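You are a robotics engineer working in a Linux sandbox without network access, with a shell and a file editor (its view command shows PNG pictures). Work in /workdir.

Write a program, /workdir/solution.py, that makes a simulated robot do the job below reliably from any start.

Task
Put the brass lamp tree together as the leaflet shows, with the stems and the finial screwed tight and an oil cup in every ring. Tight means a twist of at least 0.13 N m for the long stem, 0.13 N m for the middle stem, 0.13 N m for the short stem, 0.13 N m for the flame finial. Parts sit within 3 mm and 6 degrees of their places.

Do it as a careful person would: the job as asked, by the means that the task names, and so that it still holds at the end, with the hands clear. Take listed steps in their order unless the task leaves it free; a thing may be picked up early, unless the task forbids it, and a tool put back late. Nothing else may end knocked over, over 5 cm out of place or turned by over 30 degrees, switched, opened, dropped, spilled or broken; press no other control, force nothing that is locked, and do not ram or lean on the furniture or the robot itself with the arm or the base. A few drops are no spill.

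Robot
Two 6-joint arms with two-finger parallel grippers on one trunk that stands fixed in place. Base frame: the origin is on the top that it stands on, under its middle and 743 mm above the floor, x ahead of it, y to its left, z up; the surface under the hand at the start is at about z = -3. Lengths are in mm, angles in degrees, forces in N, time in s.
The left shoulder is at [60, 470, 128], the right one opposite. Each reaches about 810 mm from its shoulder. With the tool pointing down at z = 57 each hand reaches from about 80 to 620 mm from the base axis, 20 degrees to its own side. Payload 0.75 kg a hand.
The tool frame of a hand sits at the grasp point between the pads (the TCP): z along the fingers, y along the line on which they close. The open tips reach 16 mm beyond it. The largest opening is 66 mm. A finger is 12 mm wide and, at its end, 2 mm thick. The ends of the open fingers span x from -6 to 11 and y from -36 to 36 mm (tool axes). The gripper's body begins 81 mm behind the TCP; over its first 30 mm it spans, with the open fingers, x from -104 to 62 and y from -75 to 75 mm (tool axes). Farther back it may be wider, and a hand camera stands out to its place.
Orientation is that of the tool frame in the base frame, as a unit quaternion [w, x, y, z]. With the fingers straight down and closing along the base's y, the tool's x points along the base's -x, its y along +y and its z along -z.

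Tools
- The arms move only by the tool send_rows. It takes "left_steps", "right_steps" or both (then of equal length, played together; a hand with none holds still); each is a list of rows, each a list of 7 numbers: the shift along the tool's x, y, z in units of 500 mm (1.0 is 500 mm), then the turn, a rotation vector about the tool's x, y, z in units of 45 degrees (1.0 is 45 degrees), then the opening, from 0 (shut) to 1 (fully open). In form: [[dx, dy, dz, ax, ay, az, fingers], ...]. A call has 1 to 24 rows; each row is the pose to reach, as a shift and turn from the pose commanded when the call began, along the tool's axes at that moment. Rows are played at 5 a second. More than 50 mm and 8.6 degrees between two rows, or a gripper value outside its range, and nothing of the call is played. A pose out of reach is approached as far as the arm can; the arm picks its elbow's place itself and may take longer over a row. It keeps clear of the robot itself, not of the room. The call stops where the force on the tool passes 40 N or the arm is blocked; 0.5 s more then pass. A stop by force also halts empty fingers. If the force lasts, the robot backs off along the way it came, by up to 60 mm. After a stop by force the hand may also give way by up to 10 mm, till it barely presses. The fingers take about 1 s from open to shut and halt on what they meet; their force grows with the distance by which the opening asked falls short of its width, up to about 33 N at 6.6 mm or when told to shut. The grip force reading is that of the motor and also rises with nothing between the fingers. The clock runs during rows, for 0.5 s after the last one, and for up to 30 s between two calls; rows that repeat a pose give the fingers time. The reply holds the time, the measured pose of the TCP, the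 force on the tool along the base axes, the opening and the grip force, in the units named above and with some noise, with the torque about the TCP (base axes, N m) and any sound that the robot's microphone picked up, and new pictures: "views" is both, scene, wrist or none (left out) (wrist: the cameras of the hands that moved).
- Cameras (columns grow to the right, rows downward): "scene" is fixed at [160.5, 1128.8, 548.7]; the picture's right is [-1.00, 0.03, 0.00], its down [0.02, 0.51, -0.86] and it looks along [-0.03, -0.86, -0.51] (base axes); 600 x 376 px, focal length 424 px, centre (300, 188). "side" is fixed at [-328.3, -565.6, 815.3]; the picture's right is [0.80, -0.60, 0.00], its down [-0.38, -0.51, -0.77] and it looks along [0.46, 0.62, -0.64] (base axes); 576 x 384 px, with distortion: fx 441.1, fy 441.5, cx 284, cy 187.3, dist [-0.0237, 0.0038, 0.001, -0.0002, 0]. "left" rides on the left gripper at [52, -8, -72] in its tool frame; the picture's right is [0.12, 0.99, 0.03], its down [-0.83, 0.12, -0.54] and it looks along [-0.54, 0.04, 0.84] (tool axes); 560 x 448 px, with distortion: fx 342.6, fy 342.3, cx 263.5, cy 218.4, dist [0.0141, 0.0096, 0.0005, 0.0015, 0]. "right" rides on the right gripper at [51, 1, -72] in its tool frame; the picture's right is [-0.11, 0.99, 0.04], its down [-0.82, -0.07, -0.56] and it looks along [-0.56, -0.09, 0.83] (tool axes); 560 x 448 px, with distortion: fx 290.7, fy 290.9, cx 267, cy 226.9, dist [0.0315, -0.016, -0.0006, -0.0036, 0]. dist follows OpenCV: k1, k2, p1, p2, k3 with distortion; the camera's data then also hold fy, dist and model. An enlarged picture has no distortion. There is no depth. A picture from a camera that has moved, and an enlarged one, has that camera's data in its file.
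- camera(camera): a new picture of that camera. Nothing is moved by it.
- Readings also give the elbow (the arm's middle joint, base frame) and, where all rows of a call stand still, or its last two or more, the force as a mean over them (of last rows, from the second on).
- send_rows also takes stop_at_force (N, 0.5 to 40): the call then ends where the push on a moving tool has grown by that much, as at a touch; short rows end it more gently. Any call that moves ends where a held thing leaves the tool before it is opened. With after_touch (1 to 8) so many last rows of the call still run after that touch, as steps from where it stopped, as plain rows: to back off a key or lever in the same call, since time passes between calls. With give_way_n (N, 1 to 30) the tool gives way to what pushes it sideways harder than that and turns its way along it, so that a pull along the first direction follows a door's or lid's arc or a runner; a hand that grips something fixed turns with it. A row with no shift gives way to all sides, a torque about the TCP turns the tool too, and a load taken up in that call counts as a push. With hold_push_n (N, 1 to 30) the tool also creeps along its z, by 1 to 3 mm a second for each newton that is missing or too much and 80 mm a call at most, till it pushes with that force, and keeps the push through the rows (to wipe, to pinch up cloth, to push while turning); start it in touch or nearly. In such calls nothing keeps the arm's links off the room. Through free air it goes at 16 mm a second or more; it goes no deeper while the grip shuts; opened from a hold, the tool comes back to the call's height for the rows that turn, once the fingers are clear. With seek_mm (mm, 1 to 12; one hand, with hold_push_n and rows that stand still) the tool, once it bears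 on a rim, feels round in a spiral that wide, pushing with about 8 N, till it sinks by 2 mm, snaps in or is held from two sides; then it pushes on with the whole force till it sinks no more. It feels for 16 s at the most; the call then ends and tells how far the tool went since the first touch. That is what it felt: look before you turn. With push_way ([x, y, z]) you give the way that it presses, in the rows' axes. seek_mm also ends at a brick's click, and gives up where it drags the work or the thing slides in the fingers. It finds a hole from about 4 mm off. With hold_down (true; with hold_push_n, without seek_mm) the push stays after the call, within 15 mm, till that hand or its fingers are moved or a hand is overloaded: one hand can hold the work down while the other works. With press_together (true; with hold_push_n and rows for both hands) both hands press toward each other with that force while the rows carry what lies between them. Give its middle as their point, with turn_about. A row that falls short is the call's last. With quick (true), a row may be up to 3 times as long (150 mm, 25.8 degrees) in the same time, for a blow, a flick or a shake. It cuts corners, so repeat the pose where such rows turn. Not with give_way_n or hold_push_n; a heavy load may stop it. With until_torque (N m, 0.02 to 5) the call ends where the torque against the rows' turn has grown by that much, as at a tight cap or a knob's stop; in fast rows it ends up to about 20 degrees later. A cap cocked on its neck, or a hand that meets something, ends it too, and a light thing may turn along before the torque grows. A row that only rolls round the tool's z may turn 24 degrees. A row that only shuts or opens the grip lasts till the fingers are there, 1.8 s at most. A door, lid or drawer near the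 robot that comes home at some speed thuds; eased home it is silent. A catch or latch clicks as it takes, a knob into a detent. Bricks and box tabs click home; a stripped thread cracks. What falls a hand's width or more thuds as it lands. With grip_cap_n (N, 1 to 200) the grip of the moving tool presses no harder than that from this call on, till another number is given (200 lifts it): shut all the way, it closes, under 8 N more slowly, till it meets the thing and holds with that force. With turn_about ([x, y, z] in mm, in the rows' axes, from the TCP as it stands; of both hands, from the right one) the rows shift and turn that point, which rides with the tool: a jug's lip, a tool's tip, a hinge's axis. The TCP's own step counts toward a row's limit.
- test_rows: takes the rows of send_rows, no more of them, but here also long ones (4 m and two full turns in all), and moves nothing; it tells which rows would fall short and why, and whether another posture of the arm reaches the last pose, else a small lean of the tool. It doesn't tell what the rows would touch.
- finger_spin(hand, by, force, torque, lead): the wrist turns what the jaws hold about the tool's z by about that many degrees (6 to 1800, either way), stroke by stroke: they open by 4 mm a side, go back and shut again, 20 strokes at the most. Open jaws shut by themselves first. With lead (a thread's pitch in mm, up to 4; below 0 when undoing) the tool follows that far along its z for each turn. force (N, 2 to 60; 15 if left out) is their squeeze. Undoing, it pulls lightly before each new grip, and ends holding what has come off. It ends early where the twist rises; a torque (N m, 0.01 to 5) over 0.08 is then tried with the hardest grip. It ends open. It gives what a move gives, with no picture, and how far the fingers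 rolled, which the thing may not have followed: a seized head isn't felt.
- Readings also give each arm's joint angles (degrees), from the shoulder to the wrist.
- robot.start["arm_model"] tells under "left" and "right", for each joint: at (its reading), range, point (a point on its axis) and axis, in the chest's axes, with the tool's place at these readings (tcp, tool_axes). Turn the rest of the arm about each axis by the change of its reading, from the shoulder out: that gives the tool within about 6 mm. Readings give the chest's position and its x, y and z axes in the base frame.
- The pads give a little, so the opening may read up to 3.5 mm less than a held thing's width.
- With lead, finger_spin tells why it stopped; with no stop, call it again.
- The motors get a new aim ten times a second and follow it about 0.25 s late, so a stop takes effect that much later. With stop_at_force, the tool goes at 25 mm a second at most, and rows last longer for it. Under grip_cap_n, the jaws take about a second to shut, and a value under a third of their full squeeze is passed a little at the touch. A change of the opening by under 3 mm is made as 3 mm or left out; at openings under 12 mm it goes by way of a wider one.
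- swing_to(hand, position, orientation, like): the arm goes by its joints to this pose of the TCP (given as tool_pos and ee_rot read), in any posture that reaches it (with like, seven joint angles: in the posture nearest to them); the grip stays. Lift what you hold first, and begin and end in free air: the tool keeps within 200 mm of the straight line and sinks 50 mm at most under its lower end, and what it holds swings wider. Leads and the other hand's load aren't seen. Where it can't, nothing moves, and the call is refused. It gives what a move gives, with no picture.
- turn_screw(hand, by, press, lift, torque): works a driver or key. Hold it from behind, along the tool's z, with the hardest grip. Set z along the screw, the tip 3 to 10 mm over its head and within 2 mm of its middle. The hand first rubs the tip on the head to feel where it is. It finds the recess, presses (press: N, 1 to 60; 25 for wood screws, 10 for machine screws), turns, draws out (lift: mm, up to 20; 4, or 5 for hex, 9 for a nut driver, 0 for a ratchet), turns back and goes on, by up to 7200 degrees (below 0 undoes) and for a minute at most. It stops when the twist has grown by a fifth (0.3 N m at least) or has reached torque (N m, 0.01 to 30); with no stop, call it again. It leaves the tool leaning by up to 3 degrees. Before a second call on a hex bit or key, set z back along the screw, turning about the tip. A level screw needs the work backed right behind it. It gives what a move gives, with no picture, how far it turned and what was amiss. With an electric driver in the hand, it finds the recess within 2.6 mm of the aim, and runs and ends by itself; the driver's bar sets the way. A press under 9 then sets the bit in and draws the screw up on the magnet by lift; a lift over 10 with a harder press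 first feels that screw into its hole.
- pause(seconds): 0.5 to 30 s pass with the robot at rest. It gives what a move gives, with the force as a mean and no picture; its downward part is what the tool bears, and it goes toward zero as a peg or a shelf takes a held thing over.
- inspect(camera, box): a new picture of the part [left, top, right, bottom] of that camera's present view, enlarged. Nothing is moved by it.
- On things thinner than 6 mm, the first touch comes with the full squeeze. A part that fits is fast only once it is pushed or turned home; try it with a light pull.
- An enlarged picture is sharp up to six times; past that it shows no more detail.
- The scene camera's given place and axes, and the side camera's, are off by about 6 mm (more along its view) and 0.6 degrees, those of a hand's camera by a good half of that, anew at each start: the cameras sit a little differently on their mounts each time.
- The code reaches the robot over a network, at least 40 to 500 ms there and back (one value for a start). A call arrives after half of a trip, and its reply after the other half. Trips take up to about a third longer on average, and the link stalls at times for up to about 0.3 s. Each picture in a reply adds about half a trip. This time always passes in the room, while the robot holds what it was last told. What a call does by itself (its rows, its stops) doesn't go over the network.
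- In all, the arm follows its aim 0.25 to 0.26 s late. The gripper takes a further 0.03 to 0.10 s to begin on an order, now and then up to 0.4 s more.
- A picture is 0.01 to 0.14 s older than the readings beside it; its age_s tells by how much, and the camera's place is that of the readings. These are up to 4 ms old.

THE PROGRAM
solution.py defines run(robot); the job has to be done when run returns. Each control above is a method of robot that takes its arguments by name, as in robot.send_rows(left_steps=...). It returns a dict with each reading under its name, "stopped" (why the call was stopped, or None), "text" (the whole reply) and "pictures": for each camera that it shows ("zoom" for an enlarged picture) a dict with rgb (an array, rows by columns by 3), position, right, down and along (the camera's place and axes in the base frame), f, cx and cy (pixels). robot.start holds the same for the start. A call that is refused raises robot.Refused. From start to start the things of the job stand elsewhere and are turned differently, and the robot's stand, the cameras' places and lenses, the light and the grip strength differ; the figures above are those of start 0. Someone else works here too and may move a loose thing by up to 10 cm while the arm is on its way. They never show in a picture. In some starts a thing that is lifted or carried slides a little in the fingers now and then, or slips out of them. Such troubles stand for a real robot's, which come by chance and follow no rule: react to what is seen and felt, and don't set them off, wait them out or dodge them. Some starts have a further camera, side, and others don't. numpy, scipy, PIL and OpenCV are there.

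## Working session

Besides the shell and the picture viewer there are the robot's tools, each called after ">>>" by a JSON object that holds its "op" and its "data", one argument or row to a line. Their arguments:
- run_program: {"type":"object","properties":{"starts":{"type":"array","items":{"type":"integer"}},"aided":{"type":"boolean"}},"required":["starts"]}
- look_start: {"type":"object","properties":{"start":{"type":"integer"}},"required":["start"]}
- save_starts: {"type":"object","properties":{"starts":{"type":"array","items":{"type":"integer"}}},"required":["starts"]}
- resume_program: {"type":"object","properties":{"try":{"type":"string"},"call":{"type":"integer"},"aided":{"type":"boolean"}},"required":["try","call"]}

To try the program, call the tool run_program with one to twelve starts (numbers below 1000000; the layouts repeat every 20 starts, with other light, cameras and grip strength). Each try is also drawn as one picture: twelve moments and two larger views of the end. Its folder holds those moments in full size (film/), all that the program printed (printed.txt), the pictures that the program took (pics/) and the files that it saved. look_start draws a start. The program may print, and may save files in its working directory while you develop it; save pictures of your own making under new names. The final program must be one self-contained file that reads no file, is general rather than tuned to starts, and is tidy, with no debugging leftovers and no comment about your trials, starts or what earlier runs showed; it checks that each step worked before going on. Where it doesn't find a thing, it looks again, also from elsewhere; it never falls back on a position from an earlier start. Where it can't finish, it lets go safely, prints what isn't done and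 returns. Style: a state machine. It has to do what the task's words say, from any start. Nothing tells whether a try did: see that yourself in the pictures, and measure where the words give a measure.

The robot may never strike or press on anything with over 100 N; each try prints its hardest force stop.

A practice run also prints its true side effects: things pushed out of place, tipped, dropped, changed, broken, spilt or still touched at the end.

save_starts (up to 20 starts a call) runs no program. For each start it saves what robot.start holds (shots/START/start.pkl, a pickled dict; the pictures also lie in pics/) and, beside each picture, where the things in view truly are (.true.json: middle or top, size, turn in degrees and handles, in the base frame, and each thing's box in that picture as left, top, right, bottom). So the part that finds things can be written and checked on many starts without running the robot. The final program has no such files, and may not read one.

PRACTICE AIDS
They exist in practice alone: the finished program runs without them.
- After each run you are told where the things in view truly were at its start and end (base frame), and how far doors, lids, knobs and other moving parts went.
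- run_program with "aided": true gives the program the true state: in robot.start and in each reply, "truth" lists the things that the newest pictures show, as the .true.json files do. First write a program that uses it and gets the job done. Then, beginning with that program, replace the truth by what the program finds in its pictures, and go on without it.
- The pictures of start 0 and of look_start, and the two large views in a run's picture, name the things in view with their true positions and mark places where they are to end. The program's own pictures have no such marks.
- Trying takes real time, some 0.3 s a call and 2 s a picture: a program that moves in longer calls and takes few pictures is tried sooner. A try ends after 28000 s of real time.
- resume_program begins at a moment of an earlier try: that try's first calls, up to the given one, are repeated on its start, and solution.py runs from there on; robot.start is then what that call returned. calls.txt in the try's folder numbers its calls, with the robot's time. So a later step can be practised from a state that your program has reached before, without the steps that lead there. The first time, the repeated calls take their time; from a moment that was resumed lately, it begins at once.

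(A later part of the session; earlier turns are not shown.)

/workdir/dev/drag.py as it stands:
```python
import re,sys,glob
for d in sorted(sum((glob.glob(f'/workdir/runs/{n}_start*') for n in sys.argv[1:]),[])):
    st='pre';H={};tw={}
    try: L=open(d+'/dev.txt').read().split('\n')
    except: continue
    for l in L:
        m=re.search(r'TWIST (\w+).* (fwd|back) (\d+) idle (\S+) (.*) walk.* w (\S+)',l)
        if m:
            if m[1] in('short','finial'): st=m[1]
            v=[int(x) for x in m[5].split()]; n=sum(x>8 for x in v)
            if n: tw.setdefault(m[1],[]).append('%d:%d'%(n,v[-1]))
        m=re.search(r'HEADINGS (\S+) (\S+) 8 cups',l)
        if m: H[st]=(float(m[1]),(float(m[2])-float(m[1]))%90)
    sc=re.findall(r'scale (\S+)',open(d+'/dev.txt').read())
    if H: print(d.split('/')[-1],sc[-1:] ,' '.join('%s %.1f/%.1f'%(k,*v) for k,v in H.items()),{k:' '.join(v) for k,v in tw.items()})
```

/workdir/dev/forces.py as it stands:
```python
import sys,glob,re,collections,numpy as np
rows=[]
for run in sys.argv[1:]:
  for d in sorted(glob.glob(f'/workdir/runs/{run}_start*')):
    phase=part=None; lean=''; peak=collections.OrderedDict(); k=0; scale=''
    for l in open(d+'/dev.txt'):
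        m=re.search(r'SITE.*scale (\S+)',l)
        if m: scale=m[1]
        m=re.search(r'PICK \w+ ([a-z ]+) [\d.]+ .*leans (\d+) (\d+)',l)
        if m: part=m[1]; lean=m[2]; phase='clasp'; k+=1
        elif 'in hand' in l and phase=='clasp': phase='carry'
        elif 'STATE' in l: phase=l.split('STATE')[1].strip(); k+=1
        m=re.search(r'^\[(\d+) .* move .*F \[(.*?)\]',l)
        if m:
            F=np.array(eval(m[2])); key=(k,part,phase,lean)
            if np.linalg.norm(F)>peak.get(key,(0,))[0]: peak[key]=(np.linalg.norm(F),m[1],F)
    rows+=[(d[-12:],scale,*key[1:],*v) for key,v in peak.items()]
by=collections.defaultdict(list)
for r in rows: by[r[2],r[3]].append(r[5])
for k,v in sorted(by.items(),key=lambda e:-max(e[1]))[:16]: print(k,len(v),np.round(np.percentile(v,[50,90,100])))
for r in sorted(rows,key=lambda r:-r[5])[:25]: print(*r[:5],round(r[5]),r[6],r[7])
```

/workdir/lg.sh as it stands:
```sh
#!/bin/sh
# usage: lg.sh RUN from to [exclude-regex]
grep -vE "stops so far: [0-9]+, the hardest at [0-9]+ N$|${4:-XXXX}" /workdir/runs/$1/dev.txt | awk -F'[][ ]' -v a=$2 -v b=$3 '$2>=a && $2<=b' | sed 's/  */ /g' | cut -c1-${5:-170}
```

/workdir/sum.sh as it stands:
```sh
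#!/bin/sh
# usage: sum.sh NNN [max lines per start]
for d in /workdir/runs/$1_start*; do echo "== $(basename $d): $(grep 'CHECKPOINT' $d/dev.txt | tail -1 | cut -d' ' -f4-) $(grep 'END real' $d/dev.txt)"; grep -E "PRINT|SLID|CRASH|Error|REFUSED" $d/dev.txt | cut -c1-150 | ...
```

>>> {"op": "run_program", "data": {
  "starts": [170,171,172,173,174,175,178,179,186,189,197,185]
}}

```text
start 170: the program ran to its end; ended at 1863 s after 1320 calls; force stops 0; side effects: none; picture: runs/039_start170/film.png
truly, at the start (base frame, mm): lamp foot middle [319.0, -121.0, 28.0], turned -71.0 degrees; drip dish middle [306.0, 46.0, -2.0], turned -84.0 degrees; lamp collar middle [394.0, -218.0, -2.0], turned 142.0 degrees; large lamp cross middle [285.0, 222.0, -4.0], turned -24.0 degrees; large oil cup middle [77.0, 251.0, 3.0], turned 90.0 degrees; large oil cup middle [220.0, -451.0, 3.0], turned 108.0 degrees; large oil cup middle [424.0, -380.0, 3.0], turned 131.0 degrees; large oil cup middle [461.0, -55.0, 3.0], turned -70.0 degrees; small lamp cross middle [275.0, -271.0, -4.0], turned -6.0 degrees; small oil cup middle [583.0, -374.0, 3.0], turned -63.0 degrees; small oil cup middle [466.0, -229.0, 3.0], turned 23.0 degrees; small oil cup middle [442.0, 446.0, 3.0], turned 56.0 degrees; small oil cup middle [180.0, -142.0, 3.0], turned -37.0 degrees; crown dish middle [215.0, -549.0, -4.0], turned 152.0 degrees; long stem middle [165.0, -19.0, 6.0], turned -28.0 degrees; middle stem middle [459.0, -322.0, 5.0], turned -8.0 degrees
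truly, at the end (base frame, mm): lamp foot middle [319.0, -122.0, 28.0], turned -72.0 degrees; drip dish middle [318.0, -121.0, 32.0], turned -80.0 degrees; lamp collar middle [318.0, -121.0, 47.0], turned 119.0 degrees; large lamp cross middle [318.0, -122.0, 125.0], turned -42.0 degrees; large oil cup middle [374.0, -61.0, 136.0], turned 141.0 degrees; large oil cup middle [379.0, -177.0, 136.0], turned -83.0 degrees; large oil cup middle [257.0, -66.0, 136.0], turned 56.0 degrees; large oil cup middle [263.0, -182.0, 136.0], turned -137.0 degrees; small lamp cross middle [319.0, -122.0, 189.0], turned -177.0 degrees; small oil cup middle [267.0, -125.0, 200.0], turned -159.0 degrees; small oil cup middle [370.0, -119.0, 200.0], turned -144.0 degrees; small oil cup middle [316.0, -70.0, 200.0], turned -114.0 degrees; small oil cup middle [321.0, -173.0, 200.0], turned -130.0 degrees; crown dish middle [319.0, -121.0, 239.0], turned 126.0 degrees; long stem middle [319.0, -122.0, 98.0], turned 157.0 degrees; middle stem middle [319.0, -122.0, 168.0], turned 25.0 degrees

start 171: the program ran to its end; ended at 2353 s after 1512 calls; force stops 0; side effects: none; picture: runs/039_start171/film.png
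truly, at the start (base frame, mm): lamp foot middle [282.0, 144.0, 30.0], turned -91.0 degrees; drip dish middle [286.0, 300.0, 3.0], turned -107.0 degrees; lamp collar middle [441.0, 69.0, 3.0], turned -12.0 degrees; large lamp cross middle [335.0, 484.0, 1.0], turned 161.0 degrees; large oil cup middle [466.0, -179.0, 8.0], turned -150.0 degrees; large oil cup middle [446.0, 632.0, 8.0], turned 151.0 degrees; large oil cup middle [128.0, 30.0, 8.0], turned -69.0 degrees; large oil cup middle [252.0, -285.0, 8.0], turned -75.0 degrees; small lamp cross middle [286.0, -61.0, 1.0], turned -87.0 degrees; small oil cup middle [192.0, 534.0, 8.0], turned 159.0 degrees; small oil cup middle [329.0, -155.0, 8.0], turned 165.0 degrees; small oil cup middle [442.0, -9.0, 8.0], turned 167.0 degrees; small oil cup middle [99.0, -43.0, 8.0], turned 15.0 degrees; crown dish middle [374.0, -283.0, 1.0], turned 22.0 degrees; long stem middle [318.0, -362.0, 11.0], turned 114.0 degrees; middle stem middle [68.0, -277.0, 10.0], turned -22.0 degrees
truly, at the end (base frame, mm): lamp foot middle [280.0, 148.0, 30.0], turned -89.0 degrees; drip dish middle [280.0, 147.0, 35.0], turned 90.0 degrees; lamp collar middle [281.0, 147.0, 48.0], turned 43.0 degrees; large lamp cross middle [280.0, 148.0, 120.0], turned -42.0 degrees; large oil cup middle [230.0, 92.0, 129.0], turned -155.0 degrees; large oil cup middle [336.0, 97.0, 129.0], turned -97.0 degrees; large oil cup middle [225.0, 198.0, 129.0], turned -11.0 degrees; large oil cup middle [331.0, 203.0, 129.0], turned 153.0 degrees; small lamp cross middle [280.0, 148.0, 178.0], turned 94.0 degrees; small oil cup middle [327.0, 152.0, 188.0], turned -70.0 degrees; small oil cup middle [283.0, 102.0, 188.0], turned 95.0 degrees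; small oil cup middle [277.0, 195.0, 188.0], turned -97.0 degrees; small oil cup middle [234.0, 145.0, 188.0], turned 2.0 degrees; crown dish middle [280.0, 148.0, 223.0], turned 25.0 degrees; long stem middle [280.0, 148.0, 94.0], turned -48.0 degrees; middle stem middle [280.0, 148.0, 158.0], turned 4.0 degrees

start 172: the program ran to its end; ended at 2099 s after 1419 calls; force stops 0; side effects: none; picture: runs/039_start172/film.png
truly, at the start (base frame, mm): lamp foot middle [288.0, 124.0, 33.0], turned -99.0 degrees; drip dish middle [252.0, 321.0, 5.0], turned -93.0 degrees; lamp collar middle [381.0, -70.0, 5.0], turned -138.0 degrees; large lamp cross middle [331.0, 435.0, 3.0], turned -66.0 degrees; large oil cup middle [127.0, 163.0, 10.0], turned 98.0 degrees; large oil cup middle [335.0, 630.0, 10.0], turned 158.0 degrees; large oil cup middle [409.0, 139.0, 10.0], turned 79.0 degrees; large oil cup middle [2.0, -152.0, 10.0], turned 0.0 degrees; small lamp cross middle [229.0, -16.0, 3.0], turned -51.0 degrees; small oil cup middle [431.0, -340.0, 10.0], turned 84.0 degrees; small oil cup middle [390.0, 66.0, 10.0], turned -10.0 degrees; small oil cup middle [122.0, 65.0, 10.0], turned -25.0 degrees; small oil cup middle [57.0, -304.0, 10.0], turned 5.0 degrees; crown dish middle [127.0, -218.0, 3.0], turned 121.0 degrees; long stem middle [371.0, -146.0, 13.0], turned -47.0 degrees; middle stem middle [219.0, -327.0, 12.0], turned 33.0 degrees
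truly, at the end (base frame, mm): lamp foot middle [286.0, 128.0, 33.0], turned -97.0 degrees; drip dish middle [287.0, 128.0, 38.0], turned 127.0 degrees; lamp collar middle [287.0, 127.0, 51.0], turned -56.0 degrees; large lamp cross middle [287.0, 128.0, 126.0], turned -90.0 degrees; large oil cup middle [365.0, 128.0, 136.0], turned -6.0 degrees; large oil cup middle [287.0, 50.0, 136.0], turned 73.0 degrees; large oil cup middle [208.0, 128.0, 136.0], turned 3.0 degrees; large oil cup middle [287.0, 206.0, 136.0], turned -106.0 degrees; small lamp cross middle [286.0, 128.0, 187.0], turned -46.0 degrees; small oil cup middle [320.0, 93.0, 197.0], turned 57.0 degrees; small oil cup middle [251.0, 94.0, 197.0], turned 70.0 degrees; small oil cup middle [321.0, 162.0, 197.0], turned 42.0 degrees; small oil cup middle [252.0, 163.0, 197.0], turned -135.0 degrees; crown dish middle [286.0, 127.0, 234.0], turned 121.0 degrees; long stem middle [286.0, 128.0, 99.0], turned 169.0 degrees; middle stem middle [286.0, 128.0, 166.0], turned -102.0 degrees

start 173: the program ran to its end; ended at 2441 s after 1450 calls; force stops 0; side effects: none; picture: runs/039_start173/film.png
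truly, at the start (base frame, mm): lamp foot middle [268.0, 128.0, 33.0], turned -122.0 degrees; drip dish middle [284.0, 309.0, 2.0], turned -104.0 degrees; lamp collar middle [159.0, -128.0, 2.0], turned 37.0 degrees; large lamp cross middle [270.0, 488.0, 0.0], turned 173.0 degrees; large oil cup middle [511.0, 373.0, 8.0], turned 12.0 degrees; large oil cup middle [433.0, 603.0, 8.0], turned -161.0 degrees; large oil cup middle [291.0, -312.0, 8.0], turned -87.0 degrees; large oil cup middle [436.0, 116.0, 8.0], turned 86.0 degrees; small lamp cross middle [209.0, 3.0, 0.0], turned -55.0 degrees; small oil cup middle [15.0, -115.0, 8.0], turned -112.0 degrees; small oil cup middle [351.0, -133.0, 8.0], turned -20.0 degrees; small oil cup middle [100.0, 226.0, 8.0], turned -113.0 degrees; small oil cup middle [488.0, 177.0, 8.0], turned 130.0 degrees; crown dish middle [56.0, -263.0, 0.0], turned -154.0 degrees; long stem middle [370.0, -263.0, 11.0], turned 77.0 degrees; middle stem middle [290.0, -240.0, 10.0], turned -142.0 degrees
truly, at the end (base frame, mm): lamp foot middle [261.0, 132.0, 32.0], turned -126.0 degrees; drip dish middle [261.0, 132.0, 37.0], turned 86.0 degrees; lamp collar middle [261.0, 132.0, 52.0], turned 25.0 degrees; large lamp cross middle [261.0, 132.0, 131.0], turned -48.0 degrees; large oil cup middle [317.0, 71.0, 142.0], turned 150.0 degrees; large oil cup middle [323.0, 189.0, 142.0], turned -174.0 degrees; large oil cup middle [199.0, 77.0, 142.0], turned -107.0 degrees; large oil cup middle [205.0, 194.0, 142.0], turned 111.0 degrees; small lamp cross middle [261.0, 133.0, 196.0], turned -2.0 degrees; small oil cup middle [209.0, 135.0, 207.0], turned -118.0 degrees; small oil cup middle [313.0, 131.0, 207.0], turned -84.0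 degrees; small oil cup middle [263.0, 185.0, 207.0], turned -61.0 degrees; small oil cup middle [259.0, 81.0, 207.0], turned 6.0 degrees; crown dish middle [260.0, 132.0, 246.0], turned -162.0 degrees; long stem middle [261.0, 132.0, 103.0], turned 155.0 degrees; middle stem middle [261.0, 132.0, 174.0], turned -133.0 degrees

start 174: the program ran to its end; ended at 2391 s after 1565 calls; force stops 0; side effects: none; picture: runs/039_start174/film.png
truly, at the start (base frame, mm): lamp foot middle [285.0, 136.0, 37.0], turned -87.0 degrees; drip dish middle [279.0, 291.0, 7.0], turned -83.0 degrees; lamp collar middle [323.0, -30.0, 7.0], turned -131.0 degrees; large lamp cross middle [266.0, 435.0, 5.0], turned -51.0 degrees; large oil cup middle [313.0, -367.0, 13.0], turned -105.0 degrees; large oil cup middle [440.0, -170.0, 13.0], turned -31.0 degrees; large oil cup middle [358.0, -306.0, 13.0], turned -101.0 degrees; large oil cup middle [442.0, 260.0, 13.0], turned 68.0 degrees; small lamp cross middle [181.0, -77.0, 5.0], turned 65.0 degrees; small oil cup middle [203.0, 652.0, 13.0], turned 41.0 degrees; small oil cup middle [81.0, -236.0, 13.0], turned 26.0 degrees; small oil cup middle [427.0, 72.0, 13.0], turned 170.0 degrees; small oil cup middle [405.0, -273.0, 13.0], turned 115.0 degrees; crown dish middle [422.0, -59.0, 5.0], turned -169.0 degrees; long stem middle [321.0, -192.0, 16.0], turned -143.0 degrees; middle stem middle [30.0, -341.0, 15.0], turned -13.0 degrees
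truly, at the end (base frame, mm): lamp foot middle [283.0, 141.0, 37.0], turned -87.0 degrees; drip dish middle [283.0, 140.0, 41.0], turned 112.0 degrees; lamp collar middle [283.0, 140.0, 56.0], turned 154.0 degrees; large lamp cross middle [283.0, 140.0, 133.0], turned -91.0 degrees; large oil cup middle [284.0, 222.0, 144.0], turned 92.0 degrees; large oil cup middle [364.0, 139.0, 144.0], turned -80.0 degrees; large oil cup middle [281.0, 59.0, 144.0], turned 14.0 degrees; large oil cup middle [201.0, 142.0, 144.0], turned -16.0 degrees; small lamp cross middle [283.0, 141.0, 197.0], turned 134.0 degrees; small oil cup middle [319.0, 177.0, 207.0], turned 107.0 degrees; small oil cup middle [247.0, 178.0, 207.0], turned 14.0 degrees; small oil cup middle [247.0, 105.0, 207.0], turned 121.0 degrees; small oil cup middle [318.0, 105.0, 207.0], turned 63.0 degrees; crown dish middle [282.0, 141.0, 246.0], turned -158.0 degrees; long stem middle [283.0, 141.0, 106.0], turned -156.0 degrees; middle stem middle [283.0, 141.0, 175.0], turned -11.0 degrees

start 175: the program ran to its end; ended at 2050 s after 1345 calls; force stops 0; side effects: none; picture: runs/039_start175/film.png
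truly, at the start (base frame, mm): lamp foot middle [263.0, 192.0, 30.0], turned -95.0 degrees; drip dish middle [205.0, 352.0, 0.0], turned -76.0 degrees; lamp collar middle [27.0, -211.0, 0.0], turned 171.0 degrees; large lamp cross middle [375.0, 537.0, -2.0], turned 179.0 degrees; large oil cup middle [406.0, -188.0, 6.0], turned -72.0 degrees; large oil cup middle [461.0, -95.0, 6.0], turned 160.0 degrees; large oil cup middle [266.0, -120.0, 6.0], turned -112.0 degrees; large oil cup middle [143.0, -296.0, 6.0], turned 30.0 degrees; small lamp cross middle [237.0, 10.0, -2.0], turned -57.0 degrees; small oil cup middle [253.0, 707.0, 6.0], turned 36.0 degrees; small oil cup middle [397.0, 265.0, 6.0], turned -80.0 degrees; small oil cup middle [186.0, 577.0, 6.0], turned 0.0 degrees; small oil cup middle [427.0, 349.0, 6.0], turned 112.0 degrees; crown dish middle [310.0, -212.0, -2.0], turned -5.0 degrees; long stem middle [134.0, -113.0, 9.0], turned 28.0 degrees; middle stem middle [418.0, 172.0, 8.0], turned 11.0 degrees
truly, at the end (base frame, mm): lamp foot middle [261.0, 195.0, 30.0], turned -96.0 degrees; drip dish middle [261.0, 195.0, 35.0], turned -52.0 degrees; lamp collar middle [261.0, 195.0, 49.0], turned 157.0 degrees; large lamp cross middle [260.0, 194.0, 128.0], turned 49.0 degrees; large oil cup middle [323.0, 141.0, 139.0], turned -134.0 degrees; large oil cup middle [314.0, 257.0, 139.0], turned 81.0 degrees; large oil cup middle [207.0, 132.0, 139.0], turned -175.0 degrees; large oil cup middle [198.0, 248.0, 139.0], turned 135.0 degrees; small lamp cross middle [261.0, 195.0, 192.0], turned -85.0 degrees; small oil cup middle [265.0, 144.0, 202.0], turned 94.0 degrees; small oil cup middle [256.0, 246.0, 202.0], turned 175.0 degrees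; small oil cup middle [209.0, 190.0, 202.0], turned -58.0 degrees; small oil cup middle [312.0, 199.0, 202.0], turned -23.0 degrees; crown dish middle [261.0, 194.0, 241.0], turned 59.0 degrees; long stem middle [261.0, 195.0, 100.0], turned -176.0 degrees; middle stem middle [261.0, 195.0, 170.0], turned -116.0 degrees

start 178: the program ran to its end; ended at 2201 s after 1441 calls; force stops 0; side effects: none; picture: runs/039_start178/film.png
truly, at the start (base frame, mm): lamp foot middle [285.0, 126.0, 29.0], turned -104.0 degrees; drip dish middle [195.0, 302.0, 1.0], turned -12.0 degrees; lamp collar middle [238.0, -189.0, 1.0], turned -111.0 degrees; large lamp cross middle [448.0, 436.0, -1.0], turned -16.0 degrees; large oil cup middle [65.0, -188.0, 6.0], turned -175.0 degrees; large oil cup middle [18.0, -244.0, 6.0], turned -10.0 degrees; large oil cup middle [443.0, -158.0, 6.0], turned 35.0 degrees; large oil cup middle [444.0, 223.0, 6.0], turned 76.0 degrees; small lamp cross middle [227.0, -33.0, -1.0], turned -82.0 degrees; small oil cup middle [237.0, -235.0, 6.0], turned -90.0 degrees; small oil cup middle [254.0, 521.0, 6.0], turned -140.0 degrees; small oil cup middle [241.0, -307.0, 6.0], turned 17.0 degrees; small oil cup middle [450.0, -284.0, 6.0], turned 7.0 degrees; crown dish middle [318.0, -205.0, -1.0], turned -52.0 degrees; long stem middle [227.0, -419.0, 9.0], turned 38.0 degrees; middle stem middle [376.0, 32.0, 8.0], turned 43.0 degrees
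truly, at the end (base frame, mm): lamp foot middle [284.0, 128.0, 29.0], turned -105.0 degrees; drip dish middle [284.0, 127.0, 33.0], turned 27.0 degrees; lamp collar middle [284.0, 128.0, 46.0], turned 79.0 degrees; large lamp cross middle [284.0, 128.0, 119.0], turned 124.0 degrees; large oil cup middle [326.0, 64.0, 129.0], turned -122.0 degrees; large oil cup middle [347.0, 170.0, 129.0], turned -46.0 degrees; large oil cup middle [221.0, 85.0, 129.0], turned -11.0 degrees; large oil cup middle [241.0, 191.0, 129.0], turned 111.0 degrees; small lamp cross middle [283.0, 128.0, 178.0], turned -102.0 degrees; small oil cup middle [236.0, 138.0, 188.0], turned 155.0 degrees; small oil cup middle [293.0, 174.0, 188.0], turned 101.0 degrees; small oil cup middle [330.0, 118.0, 188.0], turned 140.0 degrees; small oil cup middle [273.0, 81.0, 188.0], turned -21.0 degrees; crown dish middle [283.0, 128.0, 224.0], turned 18.0 degrees; long stem middle [284.0, 128.0, 93.0], turned -131.0 degrees; middle stem middle [284.0, 128.0, 158.0], turned -156.0 degrees

start 179: the program ran to its end; ended at 2413 s after 1491 calls; force stops 0; side effects: none; picture: runs/039_start179/film.png
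truly, at the start (base frame, mm): lamp foot middle [277.0, 21.0, 34.0], turned -82.0 degrees; drip dish middle [216.0, 153.0, 7.0], turned -87.0 degrees; lamp collar middle [107.0, 59.0, 7.0], turned 164.0 degrees; large lamp cross middle [374.0, 521.0, 5.0], turned -92.0 degrees; large oil cup middle [356.0, 311.0, 12.0], turned 49.0 degrees; large oil cup middle [417.0, -251.0, 12.0], turned 62.0 degrees; large oil cup middle [335.0, -331.0, 12.0], turned -171.0 degrees; large oil cup middle [448.0, 236.0, 12.0], turned 132.0 degrees; small lamp cross middle [169.0, -133.0, 5.0], turned -22.0 degrees; small oil cup middle [465.0, 370.0, 12.0], turned 17.0 degrees; small oil cup middle [255.0, -246.0, 12.0], turned -96.0 degrees; small oil cup middle [423.0, 118.0, 12.0], turned -95.0 degrees; small oil cup middle [513.0, -417.0, 12.0], turned 164.0 degrees; crown dish middle [369.0, -57.0, 5.0], turned 101.0 degrees; long stem middle [414.0, -113.0, 14.0], turned 175.0 degrees; middle stem middle [391.0, 31.0, 13.0], turned 61.0 degrees
truly, at the end (base frame, mm): lamp foot middle [240.0, 57.0, 34.0], turned -80.0 degrees; drip dish middle [240.0, 57.0, 38.0], turned -164.0 degrees; lamp collar middle [240.0, 56.0, 51.0], turned -156.0 degrees; large lamp cross middle [240.0, 57.0, 122.0], turned 21.0 degrees; large oil cup middle [212.0, 127.0, 132.0], turned 23.0 degrees; large oil cup middle [309.0, 84.0, 132.0], turned 170.0 degrees; large oil cup middle [170.0, 30.0, 132.0], turned -168.0 degrees; large oil cup middle [267.0, -13.0, 132.0], turned 82.0 degrees; small lamp cross middle [240.0, 57.0, 180.0], turned 65.0 degrees; small oil cup middle [282.0, 38.0, 190.0], turned 128.0 degrees; small oil cup middle [260.0, 100.0, 190.0], turned 52.0 degrees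; small oil cup middle [197.0, 78.0, 190.0], turned 165.0 degrees; small oil cup middle [220.0, 15.0, 190.0], turned 170.0 degrees; crown dish middle [240.0, 57.0, 225.0], turned 58.0 degrees; long stem middle [240.0, 57.0, 97.0], turned -87.0 degrees; middle stem middle [240.0, 57.0, 161.0], turned -165.0 degrees

start 186: the program ran to its end; ended at 2576 s after 1670 calls; force stops 0; side effects: none; picture: runs/039_start186/film.png
truly, at the start (base frame, mm): lamp foot middle [291.0, -49.0, 36.0], turned -79.0 degrees; drip dish middle [282.0, 168.0, 5.0], turned -65.0 degrees; lamp collar middle [183.0, 5.0, 5.0], turned 96.0 degrees; large lamp cross middle [281.0, 295.0, 2.0], turned -36.0 degrees; large oil cup middle [465.0, 204.0, 10.0], turned 173.0 degrees; large oil cup middle [377.0, 478.0, 10.0], turned -116.0 degrees; large oil cup middle [456.0, -143.0, 10.0], turned -130.0 degrees; large oil cup middle [189.0, -501.0, 10.0], turned -29.0 degrees; small lamp cross middle [255.0, -225.0, 2.0], turned 105.0 degrees; small oil cup middle [452.0, 21.0, 10.0], turned 137.0 degrees; small oil cup middle [59.0, -323.0, 10.0], turned 22.0 degrees; small oil cup middle [368.0, -373.0, 10.0], turned 124.0 degrees; small oil cup middle [459.0, -231.0, 10.0], turned 30.0 degrees; crown dish middle [321.0, -493.0, 2.0], turned 126.0 degrees; long stem middle [65.0, -210.0, 14.0], turned 54.0 degrees; middle stem middle [421.0, -467.0, 12.0], turned 176.0 degrees
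truly, at the end (base frame, mm): lamp foot middle [241.0, -91.0, 36.0], turned -71.0 degrees; drip dish middle [241.0, -92.0, 41.0], turned -37.0 degrees; lamp collar middle [241.0, -92.0, 56.0], turned 69.0 degrees; large lamp cross middle [241.0, -92.0, 138.0], turned -41.0 degrees; large oil cup middle [306.0, -148.0, 149.0], turned -48.0 degrees; large oil cup middle [176.0, -35.0, 149.0], turned -159.0 degrees; large oil cup middle [185.0, -157.0, 149.0], turned 146.0 degrees; large oil cup middle [297.0, -26.0, 149.0], turned 83.0 degrees; small lamp cross middle [241.0, -92.0, 205.0], turned -174.0 degrees; small oil cup middle [235.0, -38.0, 216.0], turned -85.0 degrees; small oil cup middle [247.0, -145.0, 216.0], turned 28.0 degrees; small oil cup middle [187.0, -97.0, 216.0], turned 38.0 degrees; small oil cup middle [294.0, -86.0, 216.0], turned -21.0 degrees; crown dish middle [241.0, -92.0, 257.0], turned 178.0 degrees; long stem middle [241.0, -91.0, 109.0], turned 17.0 degrees; middle stem middle [241.0, -91.0, 182.0], turned -90.0 degrees

start 189: the program ran to its end; ended at 1919 s after 1340 calls; force stops 0; side effects: none; picture: runs/039_start189/film.png
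truly, at the start (base frame, mm): lamp foot middle [309.0, -175.0, 36.0], turned -103.0 degrees; drip dish middle [113.0, -295.0, 6.0], turned -100.0 degrees; lamp collar middle [303.0, -539.0, 6.0], turned -26.0 degrees; large lamp cross middle [270.0, 149.0, 4.0], turned -49.0 degrees; large oil cup middle [548.0, -449.0, 11.0], turned -104.0 degrees; large oil cup middle [497.0, -374.0, 11.0], turned -130.0 degrees; large oil cup middle [449.0, -139.0, 11.0], turned 74.0 degrees; large oil cup middle [203.0, -617.0, 11.0], turned -20.0 degrees; small lamp cross middle [411.0, -7.0, 4.0], turned 138.0 degrees; small oil cup middle [307.0, -345.0, 11.0], turned 61.0 degrees; small oil cup middle [340.0, -289.0, 11.0], turned -28.0 degrees; small oil cup middle [324.0, -632.0, 11.0], turned 69.0 degrees; small oil cup middle [171.0, -127.0, 11.0], turned 127.0 degrees; crown dish middle [407.0, -416.0, 4.0], turned 99.0 degrees; long stem middle [498.0, -211.0, 14.0], turned 74.0 degrees; middle stem middle [407.0, -615.0, 13.0], turned -129.0 degrees
truly, at the end (base frame, mm): lamp foot middle [308.0, -176.0, 36.0], turned -103.0 degrees; drip dish middle [308.0, -176.0, 41.0], turned -106.0 degrees; lamp collar middle [308.0, -175.0, 55.0], turned 57.0 degrees; large lamp cross middle [308.0, -176.0, 135.0], turned -109.0 degrees; large oil cup middle [229.0, -148.0, 146.0], turned 166.0 degrees; large oil cup middle [281.0, -254.0, 146.0], turned 65.0 degrees; large oil cup middle [335.0, -97.0, 146.0], turned 37.0 degrees; large oil cup middle [387.0, -203.0, 146.0], turned -158.0 degrees; small lamp cross middle [308.0, -176.0, 199.0], turned 116.0 degrees; small oil cup middle [331.0, -223.0, 210.0], turned 3.0 degrees; small oil cup middle [261.0, -198.0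, 210.0], turned 59.0 degrees; small oil cup middle [286.0, -129.0, 210.0], turned -10.0 degrees; small oil cup middle [355.0, -153.0, 210.0], turned -152.0 degrees; crown dish middle [308.0, -176.0, 250.0], turned 137.0 degrees; long stem middle [308.0, -176.0, 106.0], turned 131.0 degrees; middle stem middle [308.0, -176.0, 178.0], turned 158.0 degrees

start 197: the program ran to its end; ended at 2371 s after 1563 calls; force stops 0; side effects: none; picture: runs/039_start197/film.png
truly, at the start (base frame, mm): lamp foot middle [244.0, 118.0, 26.0], turned -80.0 degrees; drip dish middle [149.0, -52.0, -1.0], turned -83.0 degrees; lamp collar middle [355.0, 59.0, -1.0], turned -4.0 degrees; large lamp cross middle [258.0, 443.0, -3.0], turned -58.0 degrees; large oil cup middle [98.0, 78.0, 4.0], turned -99.0 degrees; large oil cup middle [88.0, -162.0, 4.0], turned 155.0 degrees; large oil cup middle [207.0, -325.0, 4.0], turned -103.0 degrees; large oil cup middle [400.0, 127.0, 4.0], turned -108.0 degrees; small lamp cross middle [192.0, 286.0, -3.0], turned -47.0 degrees; small oil cup middle [399.0, 265.0, 4.0], turned -51.0 degrees; small oil cup middle [341.0, 630.0, 4.0], turned -23.0 degrees; small oil cup middle [446.0, -209.0, 4.0], turned 148.0 degrees; small oil cup middle [194.0, -239.0, 4.0], turned 52.0 degrees; crown dish middle [100.0, -320.0, -3.0], turned 154.0 degrees; long stem middle [104.0, 170.0, 7.0], turned 54.0 degrees; middle stem middle [336.0, -17.0, 6.0], turned 10.0 degrees
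truly, at the end (base frame, mm): lamp foot middle [244.0, 120.0, 26.0], turned -80.0 degrees; drip dish middle [243.0, 120.0, 30.0], turned -121.0 degrees; lamp collar middle [244.0, 120.0, 43.0], turned 15.0 degrees; large lamp cross middle [244.0, 120.0, 114.0], turned -94.0 degrees; large oil cup middle [318.0, 116.0, 124.0], turned 172.0 degrees; large oil cup middle [248.0, 194.0, 124.0], turned 161.0 degrees; large oil cup middle [239.0, 46.0, 124.0], turned -98.0 degrees; large oil cup middle [169.0, 125.0, 124.0], turned 141.0 degrees; small lamp cross middle [244.0, 120.0, 172.0], turned -51.0 degrees; small oil cup middle [207.0, 91.0, 182.0], turned 122.0 degrees; small oil cup middle [280.0, 150.0, 182.0], turned -90.0 degrees; small oil cup middle [273.0, 84.0, 182.0], turned 126.0 degrees; small oil cup middle [215.0, 156.0, 182.0], turned 27.0 degrees; crown dish middle [244.0, 120.0, 217.0], turned 164.0 degrees; long stem middle [244.0, 120.0, 89.0], turned 70.0 degrees; middle stem middle [244.0, 120.0, 152.0], turned -158.0 degrees

start 185: the program ran to its end; ended at 2809 s after 1578 calls; force stops 0; side effects: none; picture: runs/039_start185/film.png
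truly, at the start (base frame, mm): lamp foot middle [272.0, 103.0, 37.0], turned -103.0 degrees; drip dish middle [252.0, 267.0, 6.0], turned -171.0 degrees; lamp collar middle [365.0, 54.0, 6.0], turned -11.0 degrees; large lamp cross middle [297.0, 447.0, 4.0], turned -12.0 degrees; large oil cup middle [310.0, -243.0, 12.0], turned -4.0 degrees; large oil cup middle [391.0, 652.0, 12.0], turned 80.0 degrees; large oil cup middle [106.0, -307.0, 12.0], turned -3.0 degrees; large oil cup middle [414.0, 214.0, 12.0], turned -10.0 degrees; small lamp cross middle [163.0, -77.0, 4.0], turned -96.0 degrees; small oil cup middle [304.0, -46.0, 12.0], turned 73.0 degrees; small oil cup middle [372.0, -201.0, 12.0], turned 103.0 degrees; small oil cup middle [-36.0, -79.0, 12.0], turned -48.0 degrees; small oil cup middle [105.0, -181.0, 12.0], turned -34.0 degrees; crown dish middle [167.0, -361.0, 4.0], turned -177.0 degrees; long stem middle [387.0, -115.0, 15.0], turned -25.0 degrees; middle stem middle [79.0, 68.0, 13.0], turned -116.0 degrees
truly, at the end (base frame, mm): lamp foot middle [272.0, 102.0, 36.0], turned -104.0 degrees; drip dish middle [271.0, 102.0, 41.0], turned -163.0 degrees; lamp collar middle [271.0, 102.0, 56.0], turned 21.0 degrees; large lamp cross middle [271.0, 103.0, 136.0], turned -31.0 degrees; large oil cup middle [227.0, 30.0, 148.0], turned -21.0 degrees; large oil cup middle [198.0, 146.0, 148.0], turned 163.0 degrees; large oil cup middle [314.0, 175.0, 148.0], turned 125.0 degrees; large oil cup middle [343.0, 59.0, 148.0], turned -147.0 degrees; small lamp cross middle [272.0, 102.0, 202.0], turned -74.0 degrees; small oil cup middle [323.0, 116.0, 213.0], turned 55.0 degrees; small oil cup middle [286.0, 52.0, 213.0], turned 101.0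 degrees; small oil cup middle [257.0, 153.0, 213.0], turned -35.0 degrees; small oil cup middle [221.0, 87.0, 213.0], turned 31.0 degrees; crown dish middle [272.0, 102.0, 253.0], turned -148.0 degrees; long stem middle [272.0, 102.0, 108.0], turned -144.0 degrees; middle stem middle [272.0, 102.0, 180.0], turned 97.0 degrees
```

```bash
cd /workdir && ./sum.sh 039 16 | sed 's/the \(left\|right\) arm was stopped: stopped in //; s/; the comm.*//' | cut -c1-110; python3 dev/drag.py 039 | cut -c1-200; grep -h "heard" runs/039_start*/dev.txt | grep -v "left the tool" | cut -c1-100 | head; python3 dev/forces.py 039 | sed -n 17,24p
```

```text
== 039_start170: ON 18 finial [1320 t1864] END real 3377.44 cpu 76.32
[363 t510] PRINT Trouble: row 7 (left hand): the held thing left the tool
[491 t725] PRINT INJECT swing large cup -24
[492 t725] PRINT Trouble: the large cup has swung round in the fingers
[511 t754] PRINT INJECT swing large cup -24
[512 t754] PRINT Trouble: the large cup has swung round in the fingers
[560 t832] PRINT Trouble: row 7 (right hand): the held thing left the tool
[583 t866] SLID middle stem [ 2.3  0.6 -0.3  0.3  4.4  0.3]
[1320 t1864] PRINT The lamp is together.
== 039_start171: ON 18 finial [1512 t2353] END real 3998.33 cpu 87.76
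[512 t815] SLID large cup [-0.1 -0.1  3.4  0.4  0.   0. ]
[782 t1230] PRINT Trouble: the small cross has swung round in the fingers
[1512 t2353] PRINT The lamp is together.
== 039_start172: ON 18 finial [1419 t2099] END real 3646.23 cpu 79.38
[517 t793] PRINT Trouble: the large cup is not where it was
[806 t1225] PRINT INJECT swing small cup -24
[807 t1225] PRINT Trouble: the small cup has swung round in the fingers
[907 t1396] PRINT INJECT swing small cup 24
[908 t1396] PRINT Trouble: the small cup has swung round in the fingers
[1419 t2099] PRINT The lamp is together.
== 039_start173: ON 18 finial [1450 t2441] END real 4040.57 cpu 85.21
[722 t1234] PRINT INJECT swing small cross 24
[724 t1234] PRINT Trouble: the small cross has swung round in the fingers
[869 t1519] PRINT INJECT swing small cup -24
[870 t1519] PRINT Trouble: the small cup has swung round in the fingers
[880 t1539] PRINT Trouble: the small cup is not where it was
[1168 t2011] PRINT INJECT swing finial 24
[1450 t2441] PRINT The lamp is together.
== 039_start174: ON 18 finial [1565 t2391] END real 4007.38 cpu 131.63
[431 t656] PRINT INJECT swing large cup 24
[432 t656] PRINT Trouble: the large cup has swung round in the fingers
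[451 t687] SLID large cup [ 1.7 -0.7 -2.5  0.1  0.5 -0.1]
[500 t772] PRINT INJECT swing large cup 24
[501 t772] PRINT Trouble: the large cup has swung round in the fingers
[543 t845] PRINT Trouble: row 5 (left hand): the held thing left the tool
[589 t930] PRINT Trouble: row 5 (right hand): the held thing left the tool
[601 t958] PRINT Trouble: something is in the way of the right hand
[612 t982] SLID middle stem [ 0.3 -0.5 -0.3  0.3 -9.6 -0.5]
[628 t1014] PRINT INJECT swing middle stem -24
[629 t1014] PRINT Trouble: the middle stem has swung round in the fingers
[954 t1524] PRINT INJECT swing small cup 24
[955 t1524] PRINT Trouble: the small cup has swung round in the fingers
[1565 t2391] PRINT The lamp is together.
== 039_start175: ON 18 finial [1345 t2050] END real 3353.21 cpu 105.73
[398 t576] PRINT INJECT swing large cross 24
[400 t576] PRINT Trouble: the large cross has swung round in the fingers
[736 t1118] PRINT Trouble: row 7 (left hand): the held thing left the tool
[903 t1381] PRINT Trouble: row 7 (right hand): the held thing left the tool
[1345 t2050] PRINT The lamp is together.
== 039_start178: ON 18 finial [1441 t2201] END real 3861.43 cpu 86.29
[575 t920] SLID middle stem [ 0.   0.2  3.8 -0.3 -0.1 -0. ]
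[1441 t2201] PRINT The lamp is together.
== 039_start179: ON 18 finial [1491 t2413] END real 4080.29 cpu 84.21
[147 t255] PRINT Trouble: the drip dish is not where it was
[472 t792] PRINT INJECT swing large cup 24
[473 t792] PRINT Trouble: the large cup has swung round in the fingers
[499 t841] PRINT INJECT swing large cup -24
[500 t841] SLID large cup [-0.8  0.4  3.1 -0.   0.4 -0. ]
[573 t982] PRINT Trouble: row 8 (left hand): the held thing left the tool
[997 t1687] SLID short stem [-0.   0.2  3.2 -0.3 -0.1 -0. ]
[1491 t2413] PRINT The lamp is together.
== 039_start185: ON 18 finial [1578 t2809] END real 4351.41 cpu 135.36
[219 t420] PRINT INJECT swing long stem 24
[220 t420] PRINT Trouble: the long stem has swung round in the fingers
[482 t830] PRINT Trouble: the large cross has swung round in the fingers
[514 t899] PRINT INJECT swing large cross -24
[516 t899] PRINT Trouble: the large cross has swung round in the fingers
[643 t1153] SLID large cup [ 2.9  0.9 -3.1  0.1 -0.   0. ]
[878 t1591] PRINT INJECT swing small cup -24
[879 t1591] PRINT Trouble: the small cup has swung round in the fingers
[930 t1688] PRINT INJECT swing small cup -24
[931 t1688] PRINT Trouble: the small cup has swung round in the fingers
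[1000 t1825] PRINT Trouble: something is in the way of the right hand
[1578 t2809] PRINT The lamp is together.
== 039_start186: ON 18 finial [1670 t2576] END real 4090.25 cpu 113.00
[127 t206] SLID collar [ 0.9  5.8 -1.   0.1 -0.1  0. ]
[172 t297] PRINT Trouble: the short stem is not where it was
[225 t398] PRINT INJECT swing collar 24
[226 t398] PRINT Trouble: the collar has swung round in the fingers
[624 t988] PRINT Trouble: the large cup has swung round in the fingers
[633 t1002] PRINT Trouble: the large cup is not where it was
[697 t1117] PRINT Trouble: the lamp is not where it was
[725 t1164] PRINT Trouble: row 5 (left hand): the held thing left the tool
[764 t1240] PRINT Trouble: the large cup is not where it was
[1143 t1802] PRINT Trouble: row 6 (left hand): the held thing left the tool
[1670 t2576] PRINT The lamp is together.
== 039_start189: ON 18 finial [1340 t1918] END real 3357.10 cpu 74.38
[449 t643] SLID large cross [ 1.8 -1.4 -3.6  2.3  0.3 -0.2]
[497 t711] PRINT Trouble: the large cup is not where it was
[1340 t1918] PRINT The lamp is together.
== 039_start197: ON 18 finial [1563 t2371] END real 4291.53 cpu 110.43
[474 t697] SLID large cross [ 0.  -0.1  3.4 -0.3  0.4  0.7]
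[925 t1436] PRINT INJECT swing small cup -24
[926 t1436] PRINT Trouble: the small cup has swung round in the fingers
[1563 t2371] PRINT The lamp is together.
039_start170 ['97.53'] pre 49.3/47.7 short 48.2/46.5 finial 47.0/45.6 {'long': '3:26 1:28 1:29 1:30', 'middle': '9:26 4:35', 'short': '4:24 2:27', 'finial': '2:24 5:24'}
039_start171 ['88.73'] pre 48.0/48.3 short 47.7/47.3 finial 47.6/45.8 {'long': '4:26 3:43 2:28 2:29', 'middle': '4:37 1:44', 'short': '5:24 1:24', 'finial': '8:26 1:31'}
039_start172 ['92.76'] pre 0.4/47.7 short 0.1/45.1 finial 89.9/44.0 {'long': '3:27 3:50 4:31 5:34 1:32', 'middle': '5:30 5:34', 'short': '4:30 1:31', 'finial': '4:26 3:24'}
039_start173 ['98.81'] pre 48.0/47.0 short 47.6/46.4 finial 42.2/45.6 {'long': '3:29 3:26 3:49 4:42 1:35', 'middle': '4:21 4:31', 'short': '2:24 1:24', 'finial': '3:24 1:26'}
039_start174 ['96.42'] pre 89.2/47.6 short 89.0/46.5 finial 88.7/45.6 {'long': '5:27 1:39 1:32', 'middle': '6:31 5:39', 'short': '2:28 5:28', 'finial': '4:25 2:24'}
039_start175 ['97.33'] pre 51.7/48.6 short 50.9/46.2 finial 50.0/45.5 {'long': '7:29 6:37 1:31 1:28', 'middle': '4:37 2:37', 'short': '3:30 1:34', 'finial': '3:24 3:24'}
039_start178 ['90.12'] pre 39.6/46.8 short 35.1/45.4 finial 33.7/43.9 {'long': '6:28 2:27 10:26 3:32', 'middle': '8:31 6:31', 'short': '5:26 6:24 8:28 6:24 2:24', 'finial': '4:25 4:25'}
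039_start179 ['88.57'] pre 26.3/49.1 short 23.1/45.3 finial 20.9/43.5 {'long': '1:30 5:34 3:26 1:29', 'middle': '7:28 4:30', 'short': '10:29 2:26', 'finial': '8:23 2:24'}
039_start185 ['99.46'] pre 61.3/48.5 short 60.4/47.6 finial 59.6/46.9 {'long': '1:35 2:31 4:31 1:45', 'middle': '7:26 4:32', 'short': '5:28 1:28', 'finial': '3:25 1:26'}
039_start186 ['102.11'] pre 49.4/47.7 short 49.4/47.4 finial 49.4/47.0 {'long': '3:28 4:54 2:42 1:51 1:51', 'middle': '2:41 1:50', 'short': '2:24 1:30', 'finial': '2:18 1:24 1:24'}
039_start189 ['98.87'] pre 73.0/47.3 short 72.1/45.5 finial 71.2/44.6 {'long': '4:32 3:33 2:35 1:26 4:31', 'middle': '8:27 5:39', 'short': '4:28 2:26', 'finial': '4:26 1:25'}
039_start197 ['88.12'] pre 89.3/47.1 short 88.0/44.4 finial 86.8/42.5 {'long': '2:26 5:34 1:50 4:32 1:28 4:33', 'middle': '4:28 4:34', 'short': '5:24 3:24', 'finial': '5:24 3:24'}
039_start197 88.12 short stem carry 40 36 1015 [-10.4  -5.2  34.5]
039_start171 88.73 finial carry 0 34 1277 [ -8.1  14.4 -30.1]
039_start175 97.33 finial carry 0 33 1194 [ -7.1  10.  -31.1]
039_start179 88.57 short stem carry 0 32 1005 [ -7.1  17.1 -26.5]
039_start179 88.57 middle stem carry 0 31 638 [ -7.9  15.5 -26.1]
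039_start170 97.53 finial carry 0 30 1146 [-13.3 -15.4 -22.6]
039_start186 102.11 finial carry 0 30 1476 [-10.1 -18.8 -21.3]
039_start174 96.42 short stem carry 0 29 1101 [ -7.6  10.  -26.2]
```

```bash
cd /workdir; ./lg.sh 039_start179 492 525 " move " 150 | head -22; echo; ./lg.sh 039_start173 1160 1215 " move " 150 | head -30
```

```text
[494 t831] match left large cup 0.93 at [445.2 235.3 -0.7] off [-0.3 0. 0.1 0.5 0.5 -0. ]
[499 t841] PRINT INJECT swing large cup -24
[500 t841] match left large cup 0.68 at [440.6 240.1 45.2] off [-0.6 -0.5 -3.2 -1.9 -0.4 0.2]
[500 t841] in hand [ 2.3 0.1 13.6] axis [ 31.8 0.2 -47.6] w 39.00
[500 t841] SLID large cup [-0.8 0.4 3.1 -0. 0.4 -0. ]
[502 t845] match left large cup 0.65 at [272.1 -50.7 160. ] off [ 0.1 -0.2 0.4 -1.8 0.4 0. ]
[502 t845] in hand [ 2.4 0.1 13.3] axis [ 31.2 -0. -48.1] w 39.00
[503 t845] match left large cross 0.82 at [237.2 55.8 116.9] off [-0.1 -0.8 1.7 -1. 0.8 -1.3]
[506 t854] PRESS large cup rise 10.4 [-0.1 0.1 11. ] -> [ 0.1 -0.6 -2.5] F [-1.4, 3.5, 3.5]
[509 t859] STATE check
[510 t859] match left large cup 0.96 at [276.4 -8.2 121.2] off [-0.1 0. -0.5 -0.4 0.4 0. ]
[510 t859] CHECKPOINT ON 7 large cup
[511 t864] PICK right large cup 0 [ 328.8 -332.2 84.6] cost 13.75 leans 10 10 to [173.5 16.1 119.9] FINAL
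[513 t868] match right large cup 0.98 at [ 328.8 -332.2 -0.7] off [ 0.4 0.3 0.6 0.2 0.5 -0. ]
[515 t870] match right large cup 0.96 at [ 328.9 -332.1 -0.6] off [-0.3 0.1 0.4 0.3 0.4 -0. ]
[519 t877] match right large cup 0.91 at [ 329.1 -333.9 43.6] off [-0.3 -0.1 0.2 0.3 0.3 -0. ]
[519 t877] in hand [ 4.3 0.3 10.5] axis [-10.2 -0.6 -56.4] w 39.00
[521 t881] match right large cup 0.90 at [192.6 -4.5 162.4] off [ 0.1 -0.1 -0.2 0.1 -0.3 -0. ]
[521 t881] in hand [ 4.3 0.3 10.6] axis [-10. -0.4 -56.4] w 39.00
[522 t881] match right large cross 0.93 at [237.1 55.4 116.9] off [-1.7 -1.3 2.1 0.4 0.5 0.2]

[1160 t1990] match left crown dish 0.80 at [263.4 130.2 239.7] off [-0.8 0.2 1.6 0.4 -0.1 0. ]
[1160 t1990] CHECKPOINT ON 17 crown dish
[1161 t1995] PICK right finial 85.60 [387.2 12.5 -69.8] cost 54.61 leans 42 46 to [160. -20. -5.1] 
[1163 t2001] match right finial 0.95 at [387.2 12.5 5.3] off [-0.7 1.6 -1.4 -0.8 -0.3 0.6]
[1165 t2004] match right finial 0.97 at [387.1 13. 5.5] off [-0.2 0.8 -0.9 -1. -0.3 0.3]
[1168 t2011] PRINT INJECT swing finial 24
[1169 t2011] match right finial 0.86 at [389.2 11.3 39.7] off [-0.4 1.9 1.3 3.4 1.5 1.4]
[1169 t2011] in hand [ 4.3 0.1 12.6] axis [ 24.4 -0.1 -51.9] w 24.80
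[1172 t2019] match right finial 0.98 at [160.2 -22.4 33.8] off [-0.2 -0.1 0.3 -0.1 -0.4 -0. ]
[1172 t2019] in hand [ 4.2 0.1 12.7] axis [ 24.7 -0.1 -51.7] w 24.80
[1178 t2030] match right finial 0.98 at [159.2 -17.9 -4.9] off [ 8.3 -3.9 -0.6 -1.2 0.3 0. ]
[1179 t2035] PICK left finial 0 [167.6 -21.3 139.8] cost 9.48 leans 0 0 to [263.4 130.2 250. ] FINAL
[1182 t2044] match left finial 0.86 at [167.6 -21.3 -4.9] off [ 0.2 -0.8 -2.6 0.9 -0.4 0. ]
[1184 t2047] match left finial 0.82 at [167.7 -21.4 -4.9] off [ 0. -0.7 -2.3 1.3 -0.4 0. ]
[1188 t2054] match left finial 1.00 at [166.8 -20.3 35.3] off [ 0.1 0.2 0.5 0.5 -0.2 -0. ]
[1188 t2054] in hand [-0.4 0.1 -3.8] axis [ -0.4 -0.1 -57.3] w 20.90
[1191 t2062] match left finial 1.00 at [278.3 133.9 294.1] off [-0.4 0.4 -0.3 0.1 0.2 -0. ]
[1191 t2062] in hand [-0.4 0.1 -3.8] axis [ -0.4 -0.1 -57.3] w 20.90
[1192 t2062] match left crown dish 0.74 at [263.4 130.2 239.7] off [-1. 0.5 1.8 -0.1 0.2 0. ]
[1193 t2062] match left crown dish 0.68 at [262.4 130.7 241.5] off [ 0.1 0.1 -0.3 0.4 -0.3 -0. ]
[1202 t2081] PRESS finial rise 15.1 [ 0.1 -0.1 14.9] -> [0.4 0.7 8.9] F [-2.9, 5.8, 1.5]
[1206 t2091] CAUGHT True
[1210 t2097] match left finial 0.56 at [262.4 130.7 251.7] off [ 1.6 8.8 -0.1 -1.8 0.1 0. ]
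[1213 t2103] REGRIP h 0.65 w 20.20
```

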